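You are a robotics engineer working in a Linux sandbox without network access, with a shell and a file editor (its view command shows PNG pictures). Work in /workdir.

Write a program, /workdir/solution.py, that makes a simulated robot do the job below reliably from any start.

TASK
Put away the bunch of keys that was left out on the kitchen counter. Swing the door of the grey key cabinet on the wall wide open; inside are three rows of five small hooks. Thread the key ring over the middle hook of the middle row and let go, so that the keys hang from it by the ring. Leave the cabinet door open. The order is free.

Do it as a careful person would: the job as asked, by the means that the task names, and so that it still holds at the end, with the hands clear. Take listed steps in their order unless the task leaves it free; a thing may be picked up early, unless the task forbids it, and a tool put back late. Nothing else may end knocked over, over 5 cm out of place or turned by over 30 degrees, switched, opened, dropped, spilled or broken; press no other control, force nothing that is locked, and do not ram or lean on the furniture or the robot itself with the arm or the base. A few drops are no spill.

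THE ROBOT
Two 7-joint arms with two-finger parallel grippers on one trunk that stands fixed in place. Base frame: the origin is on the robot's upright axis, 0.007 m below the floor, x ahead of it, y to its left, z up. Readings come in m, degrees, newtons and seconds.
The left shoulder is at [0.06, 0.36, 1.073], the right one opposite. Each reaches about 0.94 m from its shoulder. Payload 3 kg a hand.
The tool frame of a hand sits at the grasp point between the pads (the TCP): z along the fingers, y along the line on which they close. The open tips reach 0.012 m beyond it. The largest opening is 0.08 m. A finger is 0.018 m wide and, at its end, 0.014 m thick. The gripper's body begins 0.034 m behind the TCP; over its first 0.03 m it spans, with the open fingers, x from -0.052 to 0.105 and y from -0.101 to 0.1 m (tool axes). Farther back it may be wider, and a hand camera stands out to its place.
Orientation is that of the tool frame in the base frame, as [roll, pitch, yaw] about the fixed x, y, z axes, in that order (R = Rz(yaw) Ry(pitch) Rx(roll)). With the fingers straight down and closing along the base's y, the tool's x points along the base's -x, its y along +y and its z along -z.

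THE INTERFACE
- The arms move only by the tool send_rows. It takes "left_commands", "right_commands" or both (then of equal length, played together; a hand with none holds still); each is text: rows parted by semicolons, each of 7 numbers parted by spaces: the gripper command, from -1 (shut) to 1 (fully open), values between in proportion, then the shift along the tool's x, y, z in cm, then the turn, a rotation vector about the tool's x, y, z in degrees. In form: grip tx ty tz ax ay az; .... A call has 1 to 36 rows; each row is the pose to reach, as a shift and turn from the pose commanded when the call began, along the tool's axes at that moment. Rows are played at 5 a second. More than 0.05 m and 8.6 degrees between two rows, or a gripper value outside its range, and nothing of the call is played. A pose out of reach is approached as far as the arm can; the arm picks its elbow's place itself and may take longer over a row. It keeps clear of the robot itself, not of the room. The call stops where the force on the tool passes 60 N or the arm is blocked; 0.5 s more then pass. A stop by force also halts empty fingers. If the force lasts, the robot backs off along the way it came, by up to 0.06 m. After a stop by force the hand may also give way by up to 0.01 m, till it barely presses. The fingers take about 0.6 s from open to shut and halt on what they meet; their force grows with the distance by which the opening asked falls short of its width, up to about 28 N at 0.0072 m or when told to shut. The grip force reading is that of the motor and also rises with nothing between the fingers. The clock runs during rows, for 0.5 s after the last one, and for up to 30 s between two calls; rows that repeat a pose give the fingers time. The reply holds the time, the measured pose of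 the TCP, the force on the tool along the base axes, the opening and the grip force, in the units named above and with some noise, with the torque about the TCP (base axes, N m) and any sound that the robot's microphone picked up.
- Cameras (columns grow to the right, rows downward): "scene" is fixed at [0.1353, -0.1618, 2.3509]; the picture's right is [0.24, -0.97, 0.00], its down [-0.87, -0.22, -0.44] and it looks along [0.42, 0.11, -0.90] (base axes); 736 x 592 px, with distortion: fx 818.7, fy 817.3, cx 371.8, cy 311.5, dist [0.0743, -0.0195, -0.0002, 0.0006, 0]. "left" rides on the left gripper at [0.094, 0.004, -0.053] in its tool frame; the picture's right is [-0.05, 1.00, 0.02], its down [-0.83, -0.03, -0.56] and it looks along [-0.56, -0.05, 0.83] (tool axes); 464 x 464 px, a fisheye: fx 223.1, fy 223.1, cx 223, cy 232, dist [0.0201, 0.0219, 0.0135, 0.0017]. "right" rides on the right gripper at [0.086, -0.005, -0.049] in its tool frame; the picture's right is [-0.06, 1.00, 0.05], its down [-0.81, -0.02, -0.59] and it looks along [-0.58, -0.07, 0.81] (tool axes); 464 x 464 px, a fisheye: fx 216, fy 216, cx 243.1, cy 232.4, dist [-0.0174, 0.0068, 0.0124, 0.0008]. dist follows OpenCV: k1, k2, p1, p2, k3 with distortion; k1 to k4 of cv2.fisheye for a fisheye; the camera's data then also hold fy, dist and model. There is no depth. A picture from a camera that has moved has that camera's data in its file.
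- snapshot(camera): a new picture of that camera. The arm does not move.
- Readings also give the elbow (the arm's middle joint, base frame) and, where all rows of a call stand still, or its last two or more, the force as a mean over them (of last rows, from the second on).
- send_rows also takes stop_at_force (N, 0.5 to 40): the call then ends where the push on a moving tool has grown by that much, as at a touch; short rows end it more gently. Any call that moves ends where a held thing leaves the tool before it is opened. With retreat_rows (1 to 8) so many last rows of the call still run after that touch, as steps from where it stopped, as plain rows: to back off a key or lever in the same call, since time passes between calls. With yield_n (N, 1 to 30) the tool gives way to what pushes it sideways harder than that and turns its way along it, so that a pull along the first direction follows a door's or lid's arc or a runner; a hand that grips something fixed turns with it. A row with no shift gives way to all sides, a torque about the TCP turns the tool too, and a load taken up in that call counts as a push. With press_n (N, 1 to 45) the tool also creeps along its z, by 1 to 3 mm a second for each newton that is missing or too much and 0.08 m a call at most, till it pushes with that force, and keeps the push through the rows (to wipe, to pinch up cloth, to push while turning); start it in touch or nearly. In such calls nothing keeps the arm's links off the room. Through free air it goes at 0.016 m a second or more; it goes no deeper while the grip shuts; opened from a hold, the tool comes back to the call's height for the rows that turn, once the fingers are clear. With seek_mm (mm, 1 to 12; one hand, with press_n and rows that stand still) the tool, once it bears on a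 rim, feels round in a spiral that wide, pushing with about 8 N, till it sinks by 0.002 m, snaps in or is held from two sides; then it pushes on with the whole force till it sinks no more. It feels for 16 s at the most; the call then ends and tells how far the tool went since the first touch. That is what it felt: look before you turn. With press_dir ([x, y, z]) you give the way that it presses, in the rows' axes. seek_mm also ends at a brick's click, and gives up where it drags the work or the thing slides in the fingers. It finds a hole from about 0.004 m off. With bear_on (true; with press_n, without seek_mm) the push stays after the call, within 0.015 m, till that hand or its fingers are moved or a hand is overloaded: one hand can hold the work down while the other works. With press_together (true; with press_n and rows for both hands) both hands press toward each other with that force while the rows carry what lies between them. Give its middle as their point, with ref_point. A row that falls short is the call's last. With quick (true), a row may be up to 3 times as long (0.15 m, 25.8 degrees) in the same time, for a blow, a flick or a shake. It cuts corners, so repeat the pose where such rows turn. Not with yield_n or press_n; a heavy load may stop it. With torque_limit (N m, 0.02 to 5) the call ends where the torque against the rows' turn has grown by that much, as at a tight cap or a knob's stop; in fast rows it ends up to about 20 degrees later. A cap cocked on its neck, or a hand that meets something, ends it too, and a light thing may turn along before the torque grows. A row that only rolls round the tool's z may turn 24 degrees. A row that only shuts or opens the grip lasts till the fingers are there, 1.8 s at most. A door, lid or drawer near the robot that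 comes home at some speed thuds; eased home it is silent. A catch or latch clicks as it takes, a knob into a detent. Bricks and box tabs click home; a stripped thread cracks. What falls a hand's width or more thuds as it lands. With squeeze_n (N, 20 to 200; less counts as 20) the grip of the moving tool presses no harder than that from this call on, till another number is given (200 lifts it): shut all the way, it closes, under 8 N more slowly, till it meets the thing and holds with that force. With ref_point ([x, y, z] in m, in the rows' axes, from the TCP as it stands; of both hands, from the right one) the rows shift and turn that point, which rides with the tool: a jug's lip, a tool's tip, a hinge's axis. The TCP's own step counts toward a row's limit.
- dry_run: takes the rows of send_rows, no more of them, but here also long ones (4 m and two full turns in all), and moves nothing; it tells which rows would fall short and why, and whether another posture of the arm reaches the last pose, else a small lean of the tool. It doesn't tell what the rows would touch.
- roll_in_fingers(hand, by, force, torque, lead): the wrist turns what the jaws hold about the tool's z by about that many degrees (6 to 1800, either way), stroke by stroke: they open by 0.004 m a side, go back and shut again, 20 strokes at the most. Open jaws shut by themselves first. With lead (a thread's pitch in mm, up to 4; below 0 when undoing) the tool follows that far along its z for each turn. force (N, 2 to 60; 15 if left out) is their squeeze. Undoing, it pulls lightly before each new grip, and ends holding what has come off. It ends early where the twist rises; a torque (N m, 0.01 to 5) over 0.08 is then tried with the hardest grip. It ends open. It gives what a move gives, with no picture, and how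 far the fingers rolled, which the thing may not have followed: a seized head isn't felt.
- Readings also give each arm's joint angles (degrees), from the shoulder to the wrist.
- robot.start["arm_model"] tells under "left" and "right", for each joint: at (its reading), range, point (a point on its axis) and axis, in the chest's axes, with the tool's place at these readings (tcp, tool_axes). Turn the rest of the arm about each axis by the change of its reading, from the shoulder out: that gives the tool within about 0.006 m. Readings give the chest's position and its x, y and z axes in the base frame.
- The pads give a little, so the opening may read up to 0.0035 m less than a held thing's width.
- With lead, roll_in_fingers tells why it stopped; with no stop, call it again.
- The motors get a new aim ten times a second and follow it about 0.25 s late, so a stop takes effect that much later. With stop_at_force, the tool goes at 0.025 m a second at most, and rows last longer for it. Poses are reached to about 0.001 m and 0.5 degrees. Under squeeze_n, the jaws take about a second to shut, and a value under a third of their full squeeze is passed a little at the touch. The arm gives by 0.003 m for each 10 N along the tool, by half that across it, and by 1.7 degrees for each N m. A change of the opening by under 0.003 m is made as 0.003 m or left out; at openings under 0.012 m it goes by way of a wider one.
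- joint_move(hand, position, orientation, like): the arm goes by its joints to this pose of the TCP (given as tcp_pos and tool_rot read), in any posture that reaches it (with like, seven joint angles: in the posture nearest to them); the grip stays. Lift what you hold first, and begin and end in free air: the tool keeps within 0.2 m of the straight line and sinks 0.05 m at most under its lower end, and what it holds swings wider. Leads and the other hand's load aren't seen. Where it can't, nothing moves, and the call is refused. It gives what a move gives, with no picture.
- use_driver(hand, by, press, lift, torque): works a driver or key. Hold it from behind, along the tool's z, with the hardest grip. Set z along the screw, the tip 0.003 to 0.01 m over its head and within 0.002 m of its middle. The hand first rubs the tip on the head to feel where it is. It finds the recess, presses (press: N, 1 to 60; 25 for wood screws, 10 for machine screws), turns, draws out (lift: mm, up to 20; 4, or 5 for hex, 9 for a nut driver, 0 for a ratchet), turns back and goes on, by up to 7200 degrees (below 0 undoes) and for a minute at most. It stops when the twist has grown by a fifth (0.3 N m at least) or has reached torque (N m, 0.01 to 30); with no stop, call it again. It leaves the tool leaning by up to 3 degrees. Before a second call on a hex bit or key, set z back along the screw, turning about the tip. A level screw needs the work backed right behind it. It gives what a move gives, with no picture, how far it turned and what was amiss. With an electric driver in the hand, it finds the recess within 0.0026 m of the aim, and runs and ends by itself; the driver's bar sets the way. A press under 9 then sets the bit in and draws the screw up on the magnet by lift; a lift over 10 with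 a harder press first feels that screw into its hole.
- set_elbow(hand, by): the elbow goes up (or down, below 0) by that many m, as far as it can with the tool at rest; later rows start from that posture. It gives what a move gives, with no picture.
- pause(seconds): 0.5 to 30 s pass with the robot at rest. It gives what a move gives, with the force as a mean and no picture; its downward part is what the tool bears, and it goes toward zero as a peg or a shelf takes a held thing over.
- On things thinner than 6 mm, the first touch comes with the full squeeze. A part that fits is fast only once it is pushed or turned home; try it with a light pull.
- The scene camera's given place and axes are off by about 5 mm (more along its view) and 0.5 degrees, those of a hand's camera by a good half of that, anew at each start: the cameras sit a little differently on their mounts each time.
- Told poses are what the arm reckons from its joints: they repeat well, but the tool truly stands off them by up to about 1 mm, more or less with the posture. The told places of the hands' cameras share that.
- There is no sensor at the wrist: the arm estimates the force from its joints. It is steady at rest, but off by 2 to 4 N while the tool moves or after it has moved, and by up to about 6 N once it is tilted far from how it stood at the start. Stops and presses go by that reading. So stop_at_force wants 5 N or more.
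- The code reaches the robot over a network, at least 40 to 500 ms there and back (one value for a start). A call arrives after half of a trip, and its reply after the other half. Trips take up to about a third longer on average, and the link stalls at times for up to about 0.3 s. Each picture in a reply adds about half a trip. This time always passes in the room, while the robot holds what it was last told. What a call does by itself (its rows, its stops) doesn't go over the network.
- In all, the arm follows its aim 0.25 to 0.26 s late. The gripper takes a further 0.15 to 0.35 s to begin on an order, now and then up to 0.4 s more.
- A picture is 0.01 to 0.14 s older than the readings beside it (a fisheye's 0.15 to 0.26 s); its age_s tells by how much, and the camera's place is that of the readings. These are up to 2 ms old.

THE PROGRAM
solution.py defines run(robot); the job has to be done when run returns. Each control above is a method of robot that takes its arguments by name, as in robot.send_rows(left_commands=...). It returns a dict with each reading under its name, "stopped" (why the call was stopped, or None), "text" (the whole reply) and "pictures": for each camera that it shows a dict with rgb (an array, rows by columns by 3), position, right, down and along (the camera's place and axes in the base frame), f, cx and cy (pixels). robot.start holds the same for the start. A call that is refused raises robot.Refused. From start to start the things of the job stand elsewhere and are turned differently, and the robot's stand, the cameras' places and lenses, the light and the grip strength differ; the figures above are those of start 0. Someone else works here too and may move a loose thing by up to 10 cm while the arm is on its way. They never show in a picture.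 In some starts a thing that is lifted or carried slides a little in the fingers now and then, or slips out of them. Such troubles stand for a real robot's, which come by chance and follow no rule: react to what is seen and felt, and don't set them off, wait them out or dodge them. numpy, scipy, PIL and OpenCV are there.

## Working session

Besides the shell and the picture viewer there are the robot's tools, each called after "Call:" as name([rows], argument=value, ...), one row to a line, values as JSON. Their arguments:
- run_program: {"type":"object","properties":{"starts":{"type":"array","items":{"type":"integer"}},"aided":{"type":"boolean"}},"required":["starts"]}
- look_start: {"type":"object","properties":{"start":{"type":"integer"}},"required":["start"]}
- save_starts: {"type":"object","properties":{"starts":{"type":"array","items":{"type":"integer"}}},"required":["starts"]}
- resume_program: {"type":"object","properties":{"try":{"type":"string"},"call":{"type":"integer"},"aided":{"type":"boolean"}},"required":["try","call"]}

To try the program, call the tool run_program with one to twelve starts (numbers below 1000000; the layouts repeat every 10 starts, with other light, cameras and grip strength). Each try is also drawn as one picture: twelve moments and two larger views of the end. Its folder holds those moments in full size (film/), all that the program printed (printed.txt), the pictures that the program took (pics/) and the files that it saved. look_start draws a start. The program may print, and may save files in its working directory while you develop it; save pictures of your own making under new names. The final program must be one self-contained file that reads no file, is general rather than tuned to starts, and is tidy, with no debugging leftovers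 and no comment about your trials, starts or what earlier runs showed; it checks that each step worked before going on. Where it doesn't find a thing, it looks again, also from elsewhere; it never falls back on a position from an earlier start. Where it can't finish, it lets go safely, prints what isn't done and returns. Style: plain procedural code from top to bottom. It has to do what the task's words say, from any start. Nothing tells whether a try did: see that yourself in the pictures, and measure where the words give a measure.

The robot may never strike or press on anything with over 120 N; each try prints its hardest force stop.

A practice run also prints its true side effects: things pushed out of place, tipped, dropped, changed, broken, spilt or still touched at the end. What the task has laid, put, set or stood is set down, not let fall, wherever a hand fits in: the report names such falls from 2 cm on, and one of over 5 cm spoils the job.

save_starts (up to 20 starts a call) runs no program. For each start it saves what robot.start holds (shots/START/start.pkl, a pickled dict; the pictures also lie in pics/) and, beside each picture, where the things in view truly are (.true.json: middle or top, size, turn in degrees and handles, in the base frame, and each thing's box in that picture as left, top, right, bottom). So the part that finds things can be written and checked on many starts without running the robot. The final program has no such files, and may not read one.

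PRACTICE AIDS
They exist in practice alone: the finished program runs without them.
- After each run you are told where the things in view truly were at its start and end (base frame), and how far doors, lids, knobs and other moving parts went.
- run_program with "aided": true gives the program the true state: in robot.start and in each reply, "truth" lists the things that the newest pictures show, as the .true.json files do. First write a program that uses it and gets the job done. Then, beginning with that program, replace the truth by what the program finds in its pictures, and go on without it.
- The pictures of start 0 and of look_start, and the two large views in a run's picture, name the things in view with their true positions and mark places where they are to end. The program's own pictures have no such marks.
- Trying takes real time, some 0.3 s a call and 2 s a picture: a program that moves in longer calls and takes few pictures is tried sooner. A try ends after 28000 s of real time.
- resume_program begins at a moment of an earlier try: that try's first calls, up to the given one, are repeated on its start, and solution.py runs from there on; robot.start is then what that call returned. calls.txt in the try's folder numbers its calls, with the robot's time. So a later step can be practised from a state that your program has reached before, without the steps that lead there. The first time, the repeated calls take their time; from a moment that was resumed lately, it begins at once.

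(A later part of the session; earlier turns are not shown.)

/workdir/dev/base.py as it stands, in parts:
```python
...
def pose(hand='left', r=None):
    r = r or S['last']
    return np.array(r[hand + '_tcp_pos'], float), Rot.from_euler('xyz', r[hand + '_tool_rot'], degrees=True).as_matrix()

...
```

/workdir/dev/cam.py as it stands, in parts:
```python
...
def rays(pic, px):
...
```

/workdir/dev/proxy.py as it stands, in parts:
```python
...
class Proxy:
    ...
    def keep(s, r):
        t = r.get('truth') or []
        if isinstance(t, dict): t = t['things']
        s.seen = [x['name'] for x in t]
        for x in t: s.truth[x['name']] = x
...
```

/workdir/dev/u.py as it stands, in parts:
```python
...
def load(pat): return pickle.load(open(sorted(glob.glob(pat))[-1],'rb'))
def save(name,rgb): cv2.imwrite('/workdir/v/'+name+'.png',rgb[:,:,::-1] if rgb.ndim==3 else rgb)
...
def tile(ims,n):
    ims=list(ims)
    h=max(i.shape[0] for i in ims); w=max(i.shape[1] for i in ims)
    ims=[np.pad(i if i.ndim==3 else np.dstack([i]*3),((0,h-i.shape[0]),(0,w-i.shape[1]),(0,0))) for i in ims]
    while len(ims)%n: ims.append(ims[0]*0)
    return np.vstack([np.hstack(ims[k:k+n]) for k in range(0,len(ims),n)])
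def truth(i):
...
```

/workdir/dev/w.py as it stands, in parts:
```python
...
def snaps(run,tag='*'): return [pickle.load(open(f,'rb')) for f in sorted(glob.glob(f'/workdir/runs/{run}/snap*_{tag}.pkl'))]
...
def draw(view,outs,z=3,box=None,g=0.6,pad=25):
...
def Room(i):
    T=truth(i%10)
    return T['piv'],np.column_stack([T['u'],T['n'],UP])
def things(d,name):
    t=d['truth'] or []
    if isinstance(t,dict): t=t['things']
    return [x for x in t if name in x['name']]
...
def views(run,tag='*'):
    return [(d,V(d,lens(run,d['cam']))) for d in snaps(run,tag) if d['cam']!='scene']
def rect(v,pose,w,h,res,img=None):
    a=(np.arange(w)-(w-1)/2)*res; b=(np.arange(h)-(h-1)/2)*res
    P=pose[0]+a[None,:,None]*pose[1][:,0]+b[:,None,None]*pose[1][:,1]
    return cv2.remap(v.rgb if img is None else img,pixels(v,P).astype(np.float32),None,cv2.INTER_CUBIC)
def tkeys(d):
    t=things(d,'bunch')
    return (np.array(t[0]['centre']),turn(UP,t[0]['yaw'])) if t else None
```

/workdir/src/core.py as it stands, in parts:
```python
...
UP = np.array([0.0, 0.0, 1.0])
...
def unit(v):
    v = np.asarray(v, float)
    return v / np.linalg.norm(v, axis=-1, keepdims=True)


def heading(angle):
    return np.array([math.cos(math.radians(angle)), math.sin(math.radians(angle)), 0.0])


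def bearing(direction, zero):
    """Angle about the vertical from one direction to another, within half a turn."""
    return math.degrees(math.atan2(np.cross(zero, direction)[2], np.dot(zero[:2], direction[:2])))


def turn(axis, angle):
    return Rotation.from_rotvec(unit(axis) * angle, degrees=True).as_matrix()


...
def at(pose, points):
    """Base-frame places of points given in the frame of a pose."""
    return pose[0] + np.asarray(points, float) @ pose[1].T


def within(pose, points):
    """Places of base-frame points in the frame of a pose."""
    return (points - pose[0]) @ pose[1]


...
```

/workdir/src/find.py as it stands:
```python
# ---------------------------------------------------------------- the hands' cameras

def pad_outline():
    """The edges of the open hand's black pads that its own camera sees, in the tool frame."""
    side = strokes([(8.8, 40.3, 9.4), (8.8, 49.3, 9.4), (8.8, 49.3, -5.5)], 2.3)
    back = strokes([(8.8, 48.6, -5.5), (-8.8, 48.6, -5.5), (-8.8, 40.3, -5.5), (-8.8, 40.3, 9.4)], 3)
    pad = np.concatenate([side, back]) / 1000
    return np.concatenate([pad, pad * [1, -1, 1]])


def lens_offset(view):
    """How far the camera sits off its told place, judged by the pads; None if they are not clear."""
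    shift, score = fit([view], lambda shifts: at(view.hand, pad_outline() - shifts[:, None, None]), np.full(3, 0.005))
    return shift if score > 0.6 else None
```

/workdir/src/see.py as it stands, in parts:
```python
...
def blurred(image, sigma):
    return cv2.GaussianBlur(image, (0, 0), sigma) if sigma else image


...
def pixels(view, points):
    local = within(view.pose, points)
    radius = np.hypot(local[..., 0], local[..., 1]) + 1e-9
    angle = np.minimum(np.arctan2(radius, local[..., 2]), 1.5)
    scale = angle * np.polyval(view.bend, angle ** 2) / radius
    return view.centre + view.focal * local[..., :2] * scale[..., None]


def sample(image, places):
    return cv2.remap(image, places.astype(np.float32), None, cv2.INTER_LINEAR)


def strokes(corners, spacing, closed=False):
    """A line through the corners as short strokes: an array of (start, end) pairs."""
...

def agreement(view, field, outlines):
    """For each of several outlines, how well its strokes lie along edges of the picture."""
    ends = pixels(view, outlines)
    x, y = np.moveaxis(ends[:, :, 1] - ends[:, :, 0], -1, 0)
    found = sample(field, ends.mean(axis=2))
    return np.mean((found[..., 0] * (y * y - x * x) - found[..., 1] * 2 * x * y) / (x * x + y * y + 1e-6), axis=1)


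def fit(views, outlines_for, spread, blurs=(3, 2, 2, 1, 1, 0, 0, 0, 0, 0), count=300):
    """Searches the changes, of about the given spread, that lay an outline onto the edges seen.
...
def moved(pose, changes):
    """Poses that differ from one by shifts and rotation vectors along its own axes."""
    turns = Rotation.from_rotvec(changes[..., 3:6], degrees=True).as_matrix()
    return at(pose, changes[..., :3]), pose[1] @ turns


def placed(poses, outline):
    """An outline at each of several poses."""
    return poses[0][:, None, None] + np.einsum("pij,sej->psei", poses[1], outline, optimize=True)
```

View /workdir/v/a.png

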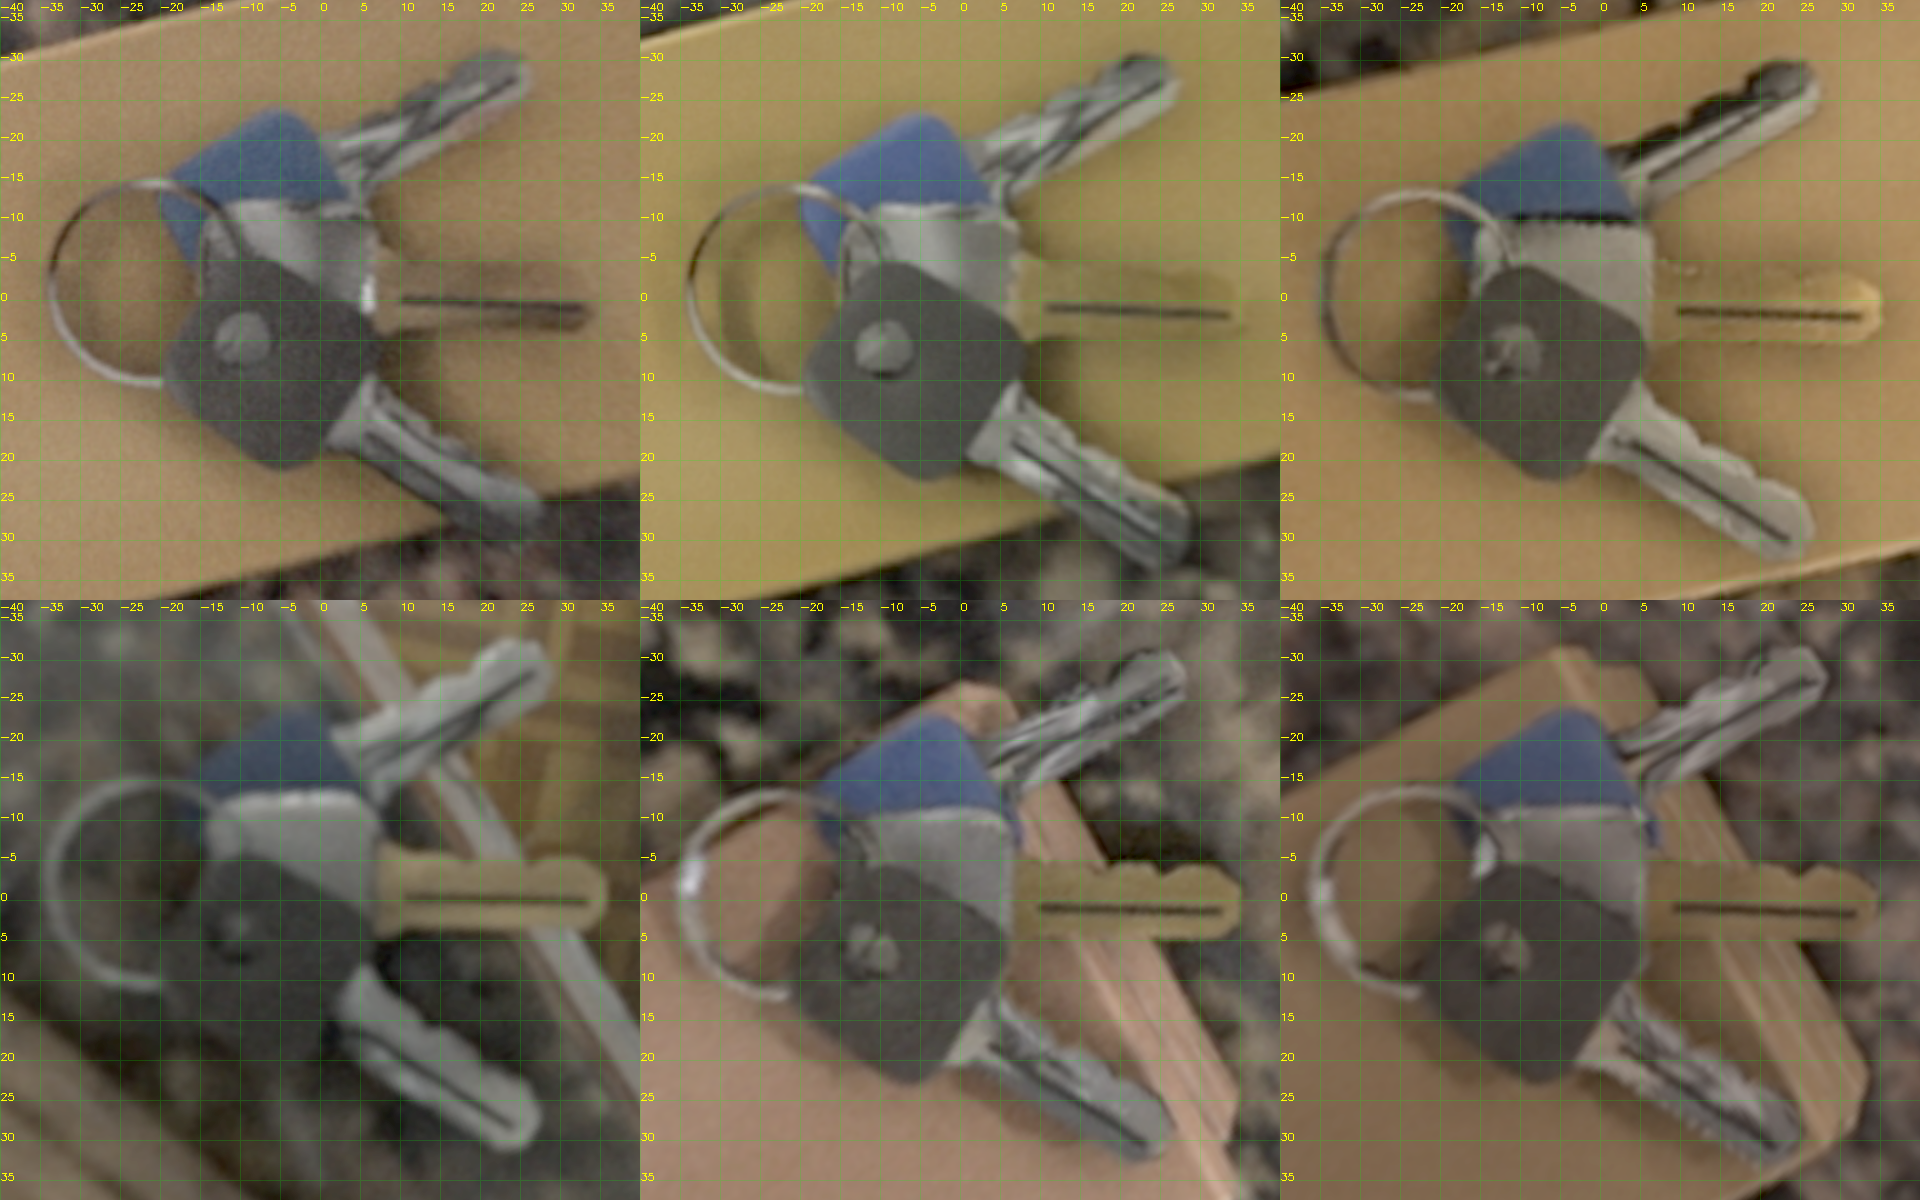

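```bash
cd /workdir && cat > /tmp/km.py <<'E'
def model(m):
    cx,cy,rr,rz,a0,a1,a2,z0,z1,z2,h0,h1,hw,bw,bl,hole=m
    def line(a,b,n): k=np.linspace(a,b,n+1); return np.stack([k[:-1],k[1:]],1)
    def circ(c,r,n,z=0): a=np.linspace(0,2*np.pi,n+1); k=np.c_[c+r*np.cos(a),r*np.sin(a),0*a+z]; return np.stack([k[:-1],k[1:]],1)
    key=np.concatenate([line((h0+3,s*hw,0),(h1-3,s*hw,0),7) for s in (1,-1)]+[line((h,3-hw,0),(h,hw-3,0),7) for h in (h0,h1)]+[line((h1+2,s*bw,0),(bl-2,s*bw,0),7) for s in (1,-1)]+[line((bl,-2,0),(bl,2,0),2),circ(hole,3.5,8)])
    parts=[circ(0,rr,32,rz)]+[key@turn(UP,a).T+[0,0,z] for a,z in ((a0,z0),(a1,z1),(a2,z2))]
    return (np.concatenate(parts)+[cx,cy,0])/1000,[len(p) for p in parts]
m0=np.array([-22.3,-.8,12.7,0,-30,1.2,32.5,-1.3,1.1,3.5,6.7,28.7,11,4.2,56.7,12.9])
O,L=model(m0); layer=np.repeat([1.5,0,1,2],L); mid=O.mean(1)*1000-[m0[0],m0[1],0]; keep=np.ones(len(O),bool)
for k in (1,2):
    q=mid@turn(UP,m0[4+k]); keep&=~((layer<k)&(abs(q[:,0]-17.7)<11.5)&(abs(q[:,1])<11.5))
E
cat > /tmp/a.py <<'E'
exec(open('/workdir/dev/w.py').read()); exec(open('/tmp/km.py').read())
print(keep.sum())
G=[]
for run in ['006_start5','006_start2','006_start11','020_start1','021_start8','021_start4','023_start7','023_start6','023_start13','023_start9','023_start2']:
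    g={}
    for d,v in views(run):
        k=tkeys(d)
        if k is None or things(d,'bunch')[0].get('tilt',0)>1 or np.linalg.norm(v.pose[0]-k[0])>.25 or np.linalg.norm(v.hand[0]-k[0])<.045: continue
        g.setdefault((d['cam'],things(d,'bunch')[0]['yaw']//1),[]).append((k,v))
    for key,x in g.items():
        if len(x)<2: continue
        k=x[0][0]; vs=[v for _,v in x][:4]
        c,sc=fit(vs,lambda X:placed(moved(k,X),O[keep]),np.array([.002,.002,.002,0,0,2]))
        print(run,key,len(x),c[:3]*1000,c[5].round(1),round(sc,2)); G.append((moved(k,c),vs))
from scipy.optimize import minimize
def f(m): 
    o=model(m)[0][keep]
    return -np.mean([agreement(v,v.edges,at(k,o)[None])[0] for k,vs in G for v in vs])
m=m0.copy()
for it in range(3):
    for i in range(len(m)):
        c=[m+np.eye(len(m))[i]*s for s in np.arange(-1,1.01,.1)]; m=min(c,key=f)
print(f(m0),f(m),m)
save('a',tile([cv2.resize(draw(v,[at(k,model(m)[0][keep])],5,'auto'),(480,400)) for k,vs in G[::2] for v in vs[-2:]][:12],4))
E
time python3 /tmp/a.py
```

```text
138
006_start5 ('left', -34.0) 8 [ 0.2448 -0.6903 -1.7498] 0.4 0.55
006_start2 ('left', -38.0) 8 [ 0.5174 -0.6255 -0.0739] 0.3 0.56
006_start11 ('left', 150.0) 8 [-0.515   0.5517 -1.2111] -0.3 0.54
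020_start1 ('left', 167.0) 3 [ 0.4284 -0.1414 -0.3732] -0.3 0.54
021_start8 ('left', -142.0) 3 [-0.3595 -0.6036  0.0305] 0.8 0.52
023_start7 ('left', -161.0) 2 [-0.0299  0.7122 -0.441 ] -0.2 0.48
023_start7 ('left', -162.0) 4 [ 0.3485  0.5379 -0.2367] 0.4 0.5
023_start6 ('left', -168.0) 4 [ 0.0458 -0.0406 -0.0972] 0.8 0.44
023_start13 ('left', -118.0) 4 [ 1.0817 -0.3785  1.0518] 0.4 0.54
023_start9 ('left', 171.0) 2 [ 1.3925  1.1458 -1.4641] -0.0 0.42
023_start2 ('left', -113.0) 4 [0.72   0.0135 0.0841] 0.9 0.65
-0.5277938152192363 -0.5688625998178176 [-22.2  -0.8  13.5   1.4 -30.    1.4  32.5  -1.1   1.1   3.4   6.5  28.6  10.9   4.3  57.   13.2]
real	0m20.260s
user	0m30.640s
sys	0m0.267s
```

View /workdir/v/a.png

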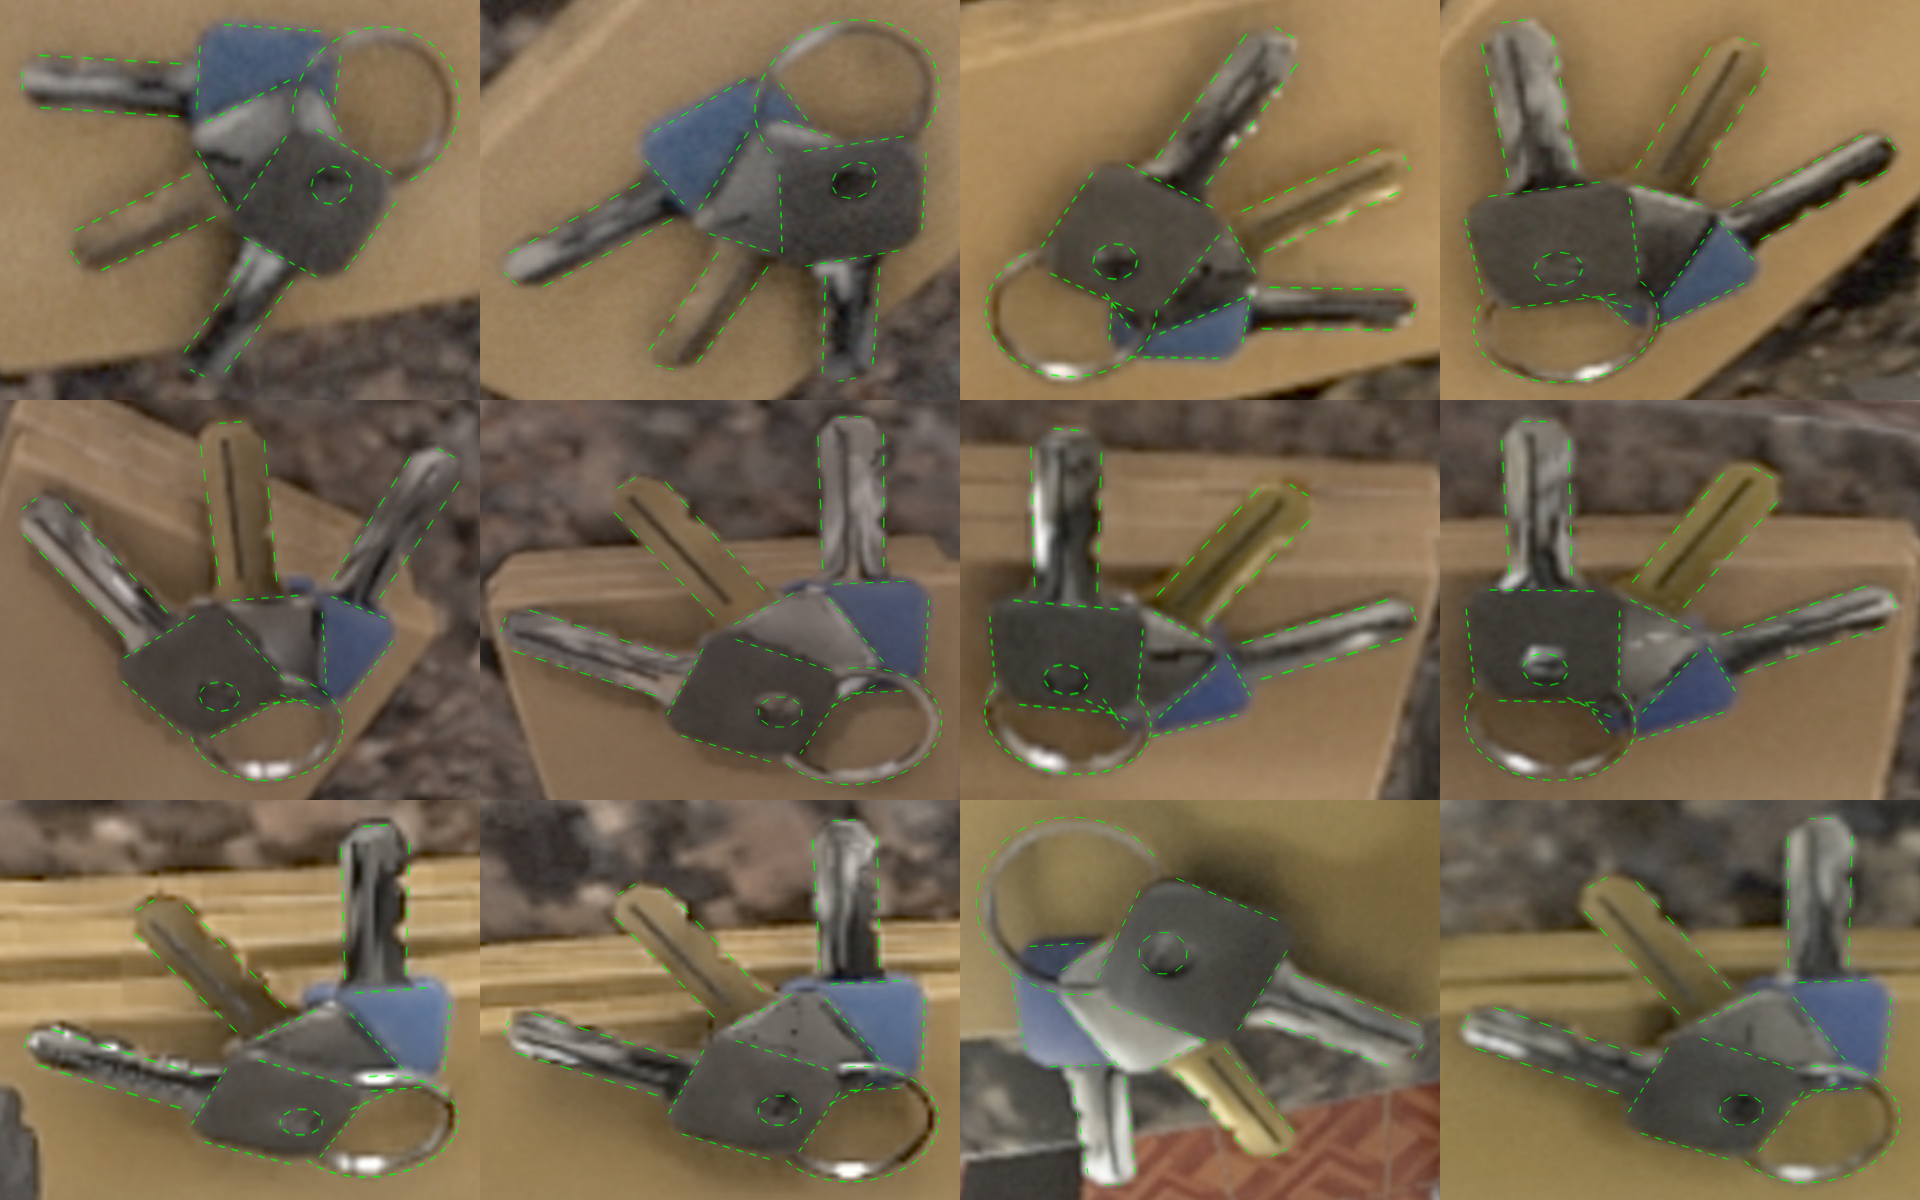

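```bash
cd /workdir && cat > /tmp/a.py <<'E'
exec(open('/workdir/dev/w.py').read())
S={}
for i in range(20):
    for f in glob.glob(f'shots/{i}/pics/*.true.json'):
        for t in json.load(open(f))['things']:
            if any(w in t['name'] for w in ('key','plaque')): S.setdefault(t['name'],set()).add(str(t.get('size')))
print(S)
def troom(run):
    i=int(run.split('start')[1]); r=Room(i)
    for d in snaps(run):
        t=things(d,'key cabinet door')
        if t: return np.array(t[0]['pivot']),r[1]
def cab():
    P=[strokes([(a,-.012,-b),(.3-a,-.012,-b),(.3-a,-.012,b),(a,-.012,b)],.01,True) for a,b in ((0,.18),(.012,.168))]
    for z in (.135,.025,-.085):
        P+=[strokes([(.02,-.071,z+s),(.28,-.071,z+s)],.01) for s in (-.011,.011)]
        for k in range(-2,3): P.append(strokes(np.array([(0,-.071,.001),(0,-.066,0),(0,-.066,-.015),(0,-.063,-.018),(0,-.052,-.018),(0,-.044,-.0105)])+[.15+.054*k,0,z],.004))
    return np.concatenate(P)
ims=[]
for run in ('023_start13','023_start9','023_start6'):
    R=troom(run); vs=views(run,'report')
    for d,v in [vs[-10],vs[-9],vs[-8],vs[-2]]:
        ims.append(draw(v,[at(R,cab())] if len(ims)%4==0 or run[-1]=='6' else [],2,(100,60,350,380),g=.5))
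save('a',tile(ims,4))
E
python3 /tmp/a.py
```

```text
{'key cabinet door': {'None'}, 'bunch of keys': {'[0.07, 0.064, 0.007]'}, 'middle third key hook': {'[0.006, 0.009]'}}
```

View /workdir/v/a.png

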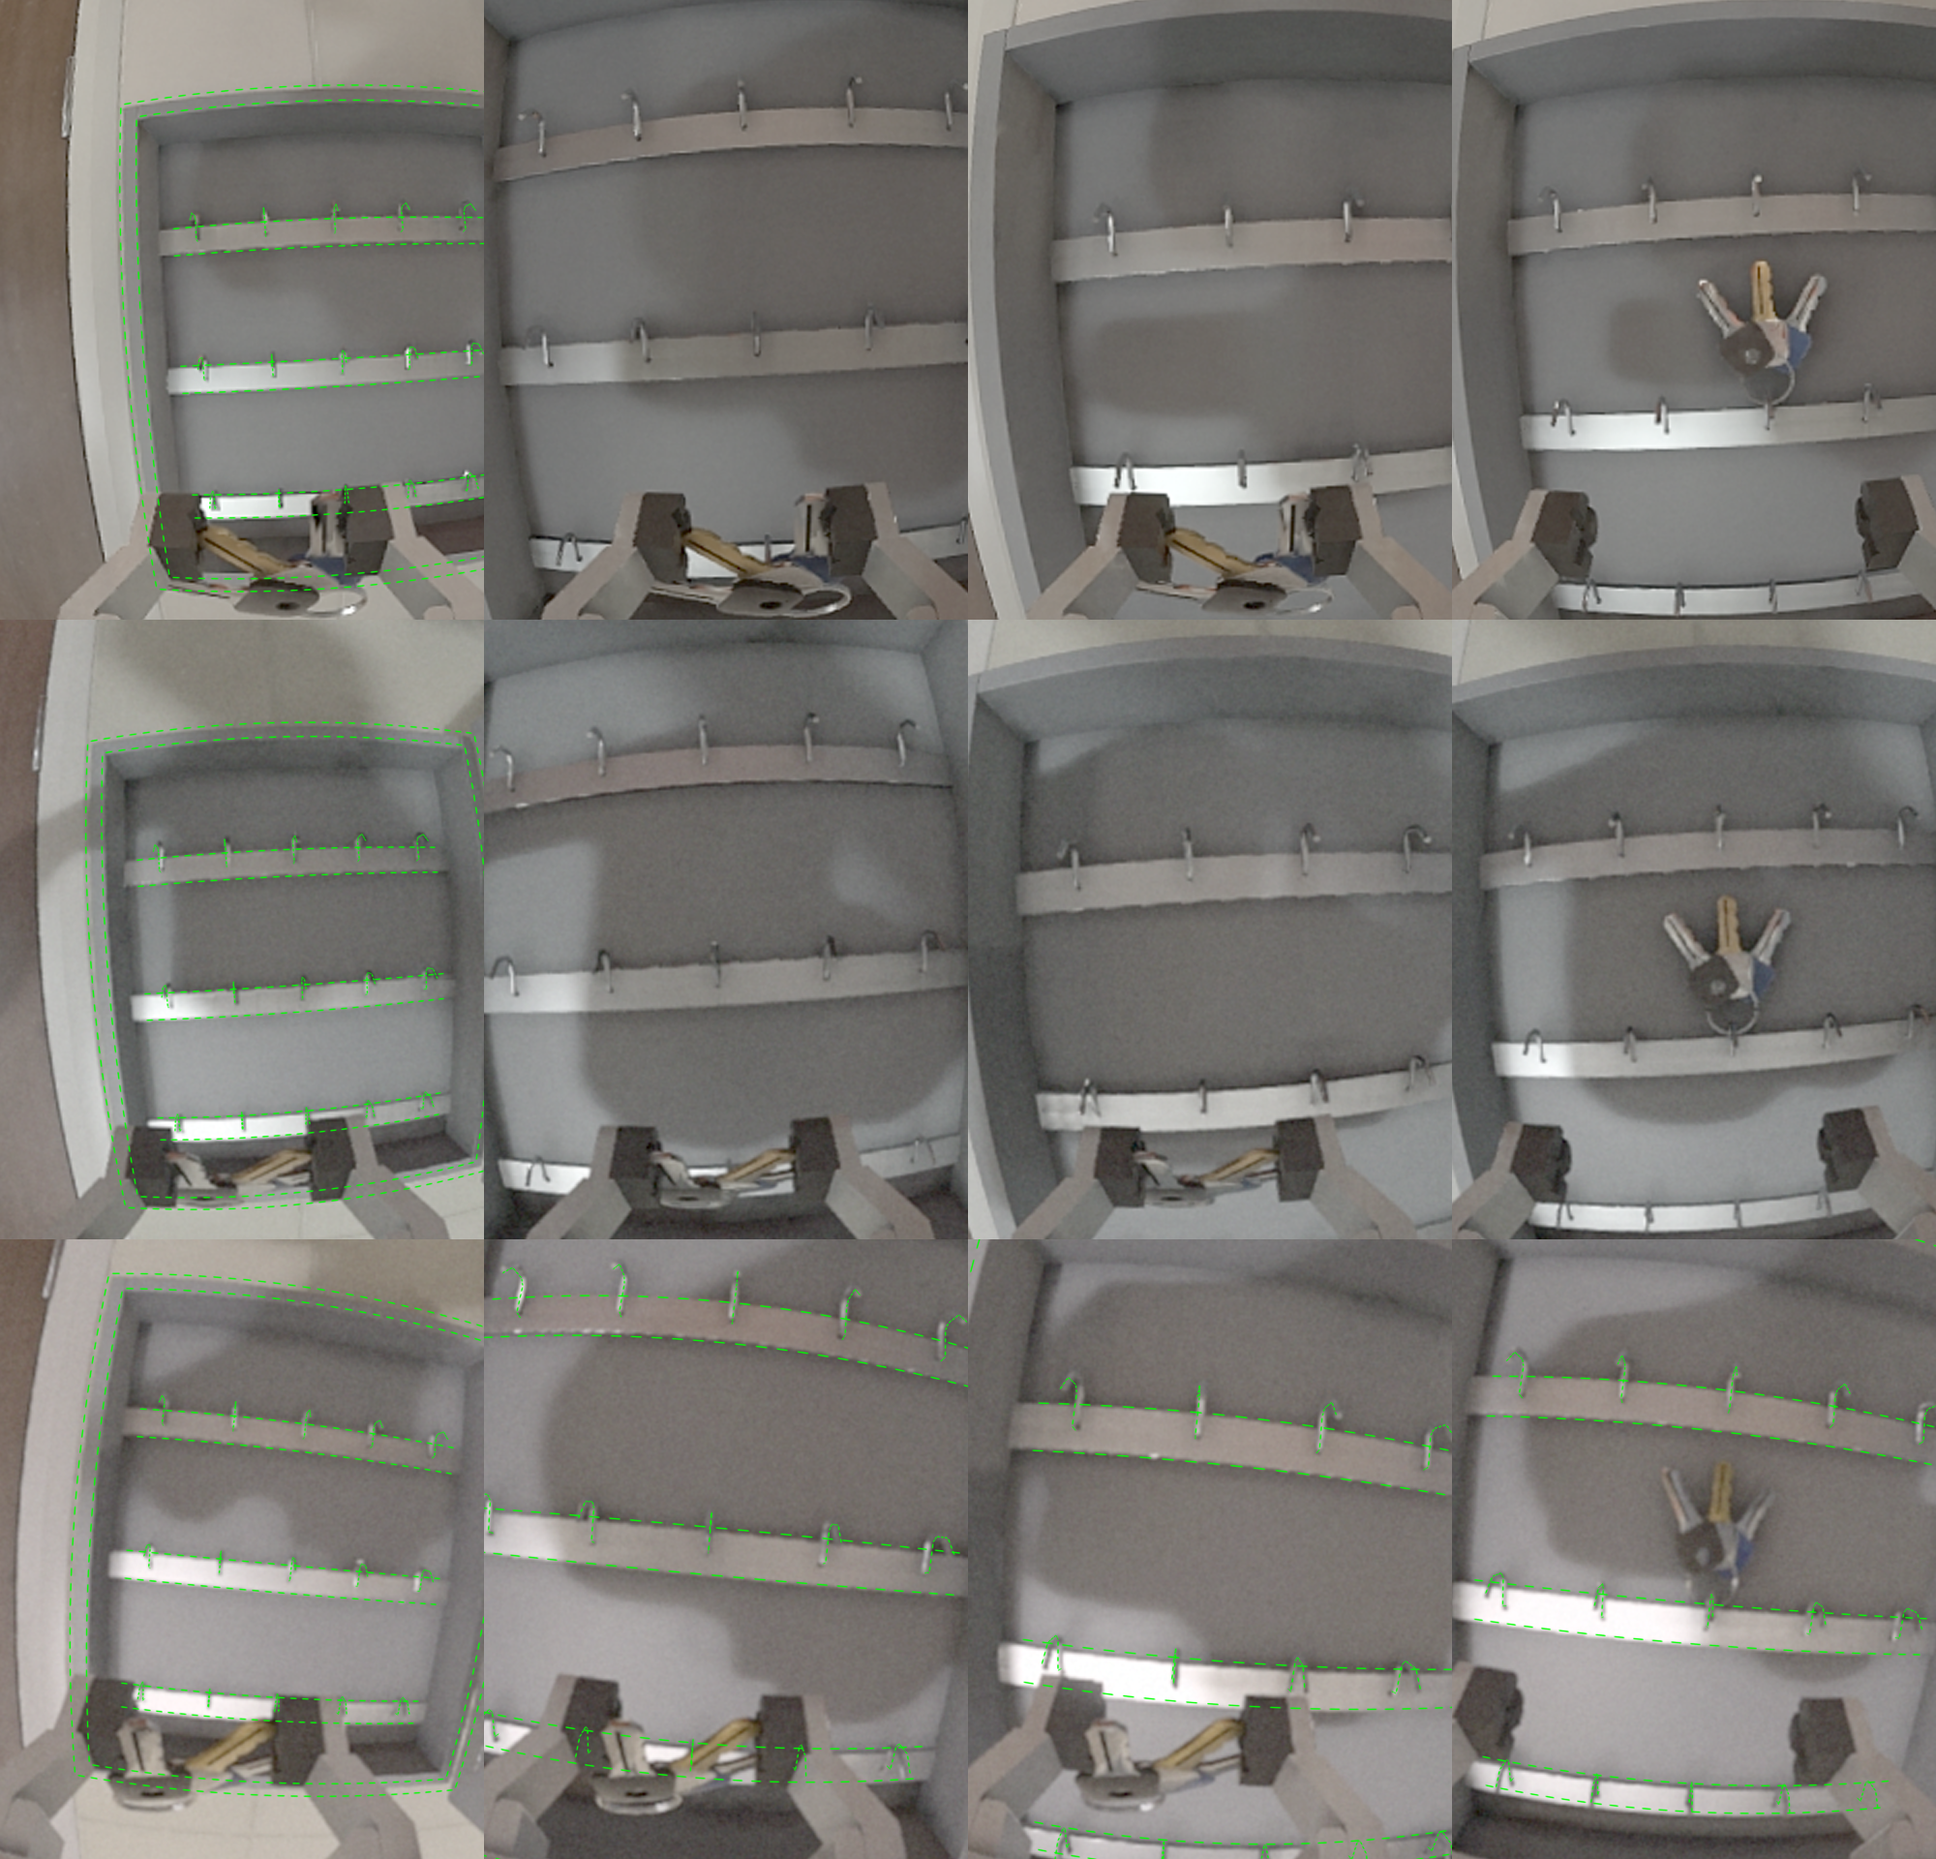

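```bash
cd /workdir && python3 - <<'E'
s=open('src/see.py').read()
s=s.replace('''def sample(image''','''def rays(view, places):
    flat = (places - view.centre) / view.focal
    radius = np.linalg.norm(flat, axis=-1, keepdims=True) + 1e-9
    angles = np.linspace(0, 1.5, 500)
    angle = np.interp(radius, angles * np.polyval(view.bend, angles ** 2), angles)
    return np.concatenate([flat / radius * np.sin(angle), np.cos(angle)], axis=-1) @ view.pose[1].T


def sample(image''')
s=s.replace('''def agreement(''','''def circle(centre, radius, normal_axis, spacing):
    angles = np.linspace(0, 2 * math.pi, 1 + math.ceil(2 * math.pi * radius / spacing))
    rim = np.insert(np.c_[np.cos(angles), np.sin(angles)], normal_axis, 0, axis=1)
    return strokes(centre + radius * rim, spacing)


def agreement(''')
s+='''def fit_upright(views, pose, outline, shift, twist, **options):
    """The pose, shifted and turned about the vertical, at which an outline fits best; and its score."""
    spread = np.r_[np.ones(3) * shift, 0, 0, twist]
    change, score = fit(views, lambda changes: placed(moved(pose, changes), outline), spread, **options)
    return moved(pose, change), score


'''
open('src/see.py','w').write(s)
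E
cat >> src/find.py <<'E'
# ---------------------------------------------------------------- seeing the cabinet

KNOB = np.array([0.253, 0.026, -0.036])
LABEL = np.array([0.1285, 0.0, 0.079])
MIDDLE_RAIL = np.array([0.15, -0.071, 0.025])
HOOK = np.array([(0, 0, 1), (0, 5, 0), (0, 5, -15), (0, 8, -18), (0, 19, -18), (0, 27, -10.5)]) / 1000


def wall_axes(along):
    return np.column_stack([along, np.cross(along, UP), UP])


def door_rim(depth=0.0):
    corners = [(0.003, depth, -0.177), (0.297, depth, -0.177), (0.297, depth, 0.177), (0.003, depth, 0.177)]
    return strokes(corners, 0.012, closed=True)


def door_outline():
    return np.concatenate([door_rim(), circle(KNOB, 0.0175, 1, 0.006), circle((0.263, 0.002, 0.079), 0.011, 1, 0.006)])


def cabinet_outline():
    """The front rim of the open cabinet, its three rails and their hooks."""
    parts = [strokes([(side, -0.012, -top), (0.3 - side, -0.012, -top), (0.3 - side, -0.012, top),
                      (side, -0.012, top)], 0.03) for side, top in ((0, 0.18), (0.012, 0.168))]
    for row in (-1, 0, 1):
        rail = MIDDLE_RAIL + UP * 0.11 * row
        parts += [strokes([rail + (-0.13, 0, edge), rail + (0.13, 0, edge)], 0.02) for edge in (-0.011, 0.011)]
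        parts += [strokes(rail + HOOK + (0.054 * column, 0, 0), 0.004) for column in range(-2, 3)]
    return np.concatenate(parts)


def room_heading(view):
    """The heading, to within quarter turns, that most level edges in the picture share."""
    field = blurred(view.edges, 2)
    strength = np.linalg.norm(field, axis=2)
    rows, columns = np.nonzero(strength > 0.3)
    places = np.c_[columns, rows]
    across = np.arctan2(field[rows, columns, 1], field[rows, columns, 0]) / 2
    normals = unit(np.cross(rays(view, places), rays(view, places + np.c_[-np.sin(across), np.cos(across)])))
    clear = (np.linalg.norm((places - view.centre) / view.focal, axis=1) < 0.95) & (abs(normals[:, 2]) > 0.15)
    headings = np.arctan2(normals[clear, 1], normals[clear, 0])
    tried = np.arange(0, 90, 0.25)
    votes = np.exp(100 * (np.cos(4 * (np.radians(tried)[:, None] - headings)) - 1)) @ (1 - normals[clear, 2] ** 2)
    return tried[votes.argmax()]


def label_pattern(grain):
    canvas = np.zeros((200, 700), np.uint8)
    cv2.putText(canvas, "CHAVES", (30, 150), cv2.FONT_HERSHEY_SIMPLEX, 4, 255, 16)
    left, top, width, height = cv2.boundingRect(canvas)
    size = round(0.161 / grain), round(0.028 / grain)
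    word = cv2.resize(canvas[top:top + height, left:left + width], size, interpolation=cv2.INTER_AREA)
    return blurred(np.pad(word, 5).astype(np.float32), 0.8)


def spot_door(view, walls):
    """A rough pose of the door, from the word written on it; None if that is not in the picture."""
    grain = 0.003
    pattern = label_pattern(grain)
    grey = np.log(view.rgb.mean(axis=2, dtype=np.float32) + 10)
    down, across = np.mgrid[-100:100, -230:230] * grain
    best, door = 0.5, None
    for angle in walls + np.add.outer([0, 90, 180, 270], [-4, -20, -40]).ravel():
        axes = wall_axes(heading(angle))
        if axes[:, 1] @ view.pose[1][:, 2] > 0:
            continue
        for distance in np.geomspace(0.2, 0.9, 34):
            plane = at((view.pose[0], axes), np.dstack([across, np.full_like(down, -distance), -down]))
            match = cv2.matchTemplate(sample(grey, pixels(view, plane)), pattern, cv2.TM_CCOEFF_NORMED)
            _, score, _, (left, top) = cv2.minMaxLoc(match)
            if score > best:
                middle = plane[top + len(pattern) // 2, left + len(pattern.T) // 2]
                best, door = score, (middle - axes @ LABEL, axes)
    DBG.append(best)
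    return door


E
cat >> dev/w.py <<'E'
DBG=[]
def troom(run):
    i=int(run.split('start')[1]); r=Room(i)
    for d in snaps(run):
        t=things(d,'key cabinet door')
        if t: return np.array(t[0]['pivot']),r[1]
    return r
E
cat > /tmp/a.py <<'E'
exec(open('/workdir/dev/w.py').read())
print(cv2.__version__)
for run in ['020_start1','023_start2','023_start13','021_start4','006_start5','023_start6','023_start7','021_start8','023_start9','006_start11','007_start3']:
    d,v=[x for x in views(run) if x[0]['cam']=='left'][0]; R=troom(run); a=truth(int(run[-1]))['now']; t=time.time()
    w=room_heading(v); door=spot_door(v,w); t=time.time()-t
    e=lambda D:(np.round(within(R,D[0])*1000,1),round(-bearing(D[1][:,0],R[1][:,0])-a,1))
    if door is None: print(run,'none'); continue
    D,sc=fit_upright([v],door,door_outline(),.015,6,blurs=(6,5,4,3,2,1,1,0,0,0))
    print(run,round((w-bearing(R[1][:,0],heading(0))+45)%90-45,2),round(DBG[-1],2),*e(door),*e(D),round(sc,2),round(t,1))
save('a',cv2.resize(tile([label_pattern(.003).astype(np.uint8),rect(v,(at(D,LABEL),np.c_[D[1][:,0],-UP]),64,19,.003)],1),None,fx=8,fy=8))
E
python3 /tmp/a.py
```

```text
4.12.0
020_start1 29.69 1.0 [ 307.2  354.8 -281.6] 10.3 [ 311.   360.3 -281.7] 10.9 0.01 1.6
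023_start2 27.97 1.0 [355.7 351.7  -5.4] -2.3 [334.6 346.2  14.3] -3.8 0.05 1.4
023_start13 25.87 1.0 [ 614.4  -93.8 -215.2] 48.7 [ 622.   -73.9 -238.7] 47.9 0.04 1.4
021_start4 -3.0 1.0 [249.8 410.  -13.6] 7.0 [224.2 396.8  -5.9] 3.2 0.27 1.3
006_start5 33.83 1.0 [297.8 302.1 -23. ] -29.1 [277.5 302.7 -23.5] -36.4 0.29 1.3
023_start6 32.74 1.0 [261.2 315.3 -78.9] -29.3 [260.5 292.1 -43.3] -29.6 0.21 1.2
023_start7 29.35 1.0 [267.7 391.4  -8.1] 10.6 [211.8 348.6   6.7] 4.5 0.31 1.2
021_start8 28.85 1.0 [527.6 302.6  43.6] 46.8 [505.4 259.    7.7] 40.9 0.21 1.2
023_start9 33.21 1.0 [ 348.5  421.5 -132.4] -13.6 [ 348.5  421.5 -132.4] -13.6 0.0 1.3
006_start11 -0.31 1.0 [313.5 352.2 -46.8] 4.3 [252.4 315.7 -20.2] -3.8 0.32 1.2
007_start3 23.62 1.0 [288.7 366.3 -15.5] -3.0 [231.6 343.3 -32. ] 1.8 0.28 1.2
```

```bash
cd /workdir && python3 - <<'E'
s=open('src/find.py').read()
s=s.replace('''    strength = np.linalg.norm(field, axis=2)
    rows, columns = np.nonzero(strength > 0.3)
''','''    fingertips = int(pixels(view, view.hand[0])[1]) - 30
    rows, columns = np.nonzero(np.linalg.norm(field[:fingertips], axis=2) > 0.3)
''')
s=s.replace('''            match = cv2.matchTemplate(sample(grey, pixels(view, plane)), pattern, cv2.TM_CCOEFF_NORMED)
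            _, score, _, (left, top) = cv2.minMaxLoc(match)
            if score > best:
                middle = plane[top + len(pattern) // 2, left + len(pattern.T) // 2]
                best, door = score, (middle - axes @ LABEL, axes)
''','''            _, score, _, (column, row) = cv2.minMaxLoc(likeness(sample(grey, pixels(view, plane)), pattern))
            if score > best:
                best, door = score, (plane[row, column] - axes @ LABEL, axes)
''')
s=s.replace('''def spot_door''','''def likeness(image, pattern):
    """Normalised correlation with a pattern, damped where the image is flat."""
    window = pattern.shape[::-1]
    variance = cv2.blur(image ** 2, window) - cv2.blur(image, window) ** 2
    kernel = (pattern - pattern.mean()) / (pattern.std() * pattern.size)
    return cv2.filter2D(image, -1, kernel) / np.sqrt(variance + 0.03 ** 2)


def spot_door''').replace("best, door = 0.5, None","best, door = 0.3, None")
open('src/find.py','w').write(s)
E
python3 /tmp/a.py
```

```text
4.12.0
020_start1 -0.81 0.9 [  5.7 -17.8   0.4] 4.8 [ 3.8 -0.5 -0.6] 2.5 0.77 1.9
023_start2 -0.53 0.9 [ 9.3  3.7 -2.4] 6.2 [0.3 2.7 0.2] -0.1 1.04 1.8
023_start13 2.62 0.87 [-0.9 -5.6  0.8] -2.0 [ 0.2  2.5 -1.2] 0.3 1.05 1.7
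021_start4 -2.5 0.9 [ 5.2 -6.   1.4] 6.5 [ 2.3  5.8 -0.5] 0.9 0.69 1.7
006_start5 -0.67 0.9 [ 9.5 14.8 -5. ] 5.4 [ 0.6 -0.6 -0.8] 0.3 0.92 1.7
023_start6 -1.51 0.9 [10.8 23.3 -3.9] 4.9 [ 3.4  1.7 -1.1] 0.9 0.83 1.7
023_start7 -2.4 0.9 [  3.2 -19.4  -2.1] 6.4 [ 2.4 -3.  -3. ] 3.3 0.81 1.6
021_start8 28.85 0.72 [-28.3 -27.4  10.6] -7.2 [2.  0.7 0.4] 0.6 0.84 1.6
023_start9 -2.79 0.92 [ 5.   7.8 -6.4] 2.4 [ 3.4  3.9 -5.3] 0.1 0.87 1.7
006_start11 -0.31 0.89 [ 3.7 -7.9 -1.8] 4.3 [ 2.8  5.8 -0.2] 1.5 0.65 1.6
007_start3 -1.38 0.93 [ 3.1  8.6 -3.5] 2.0 [-0.4  3.2 -2.6] 0.2 0.99 1.7
```

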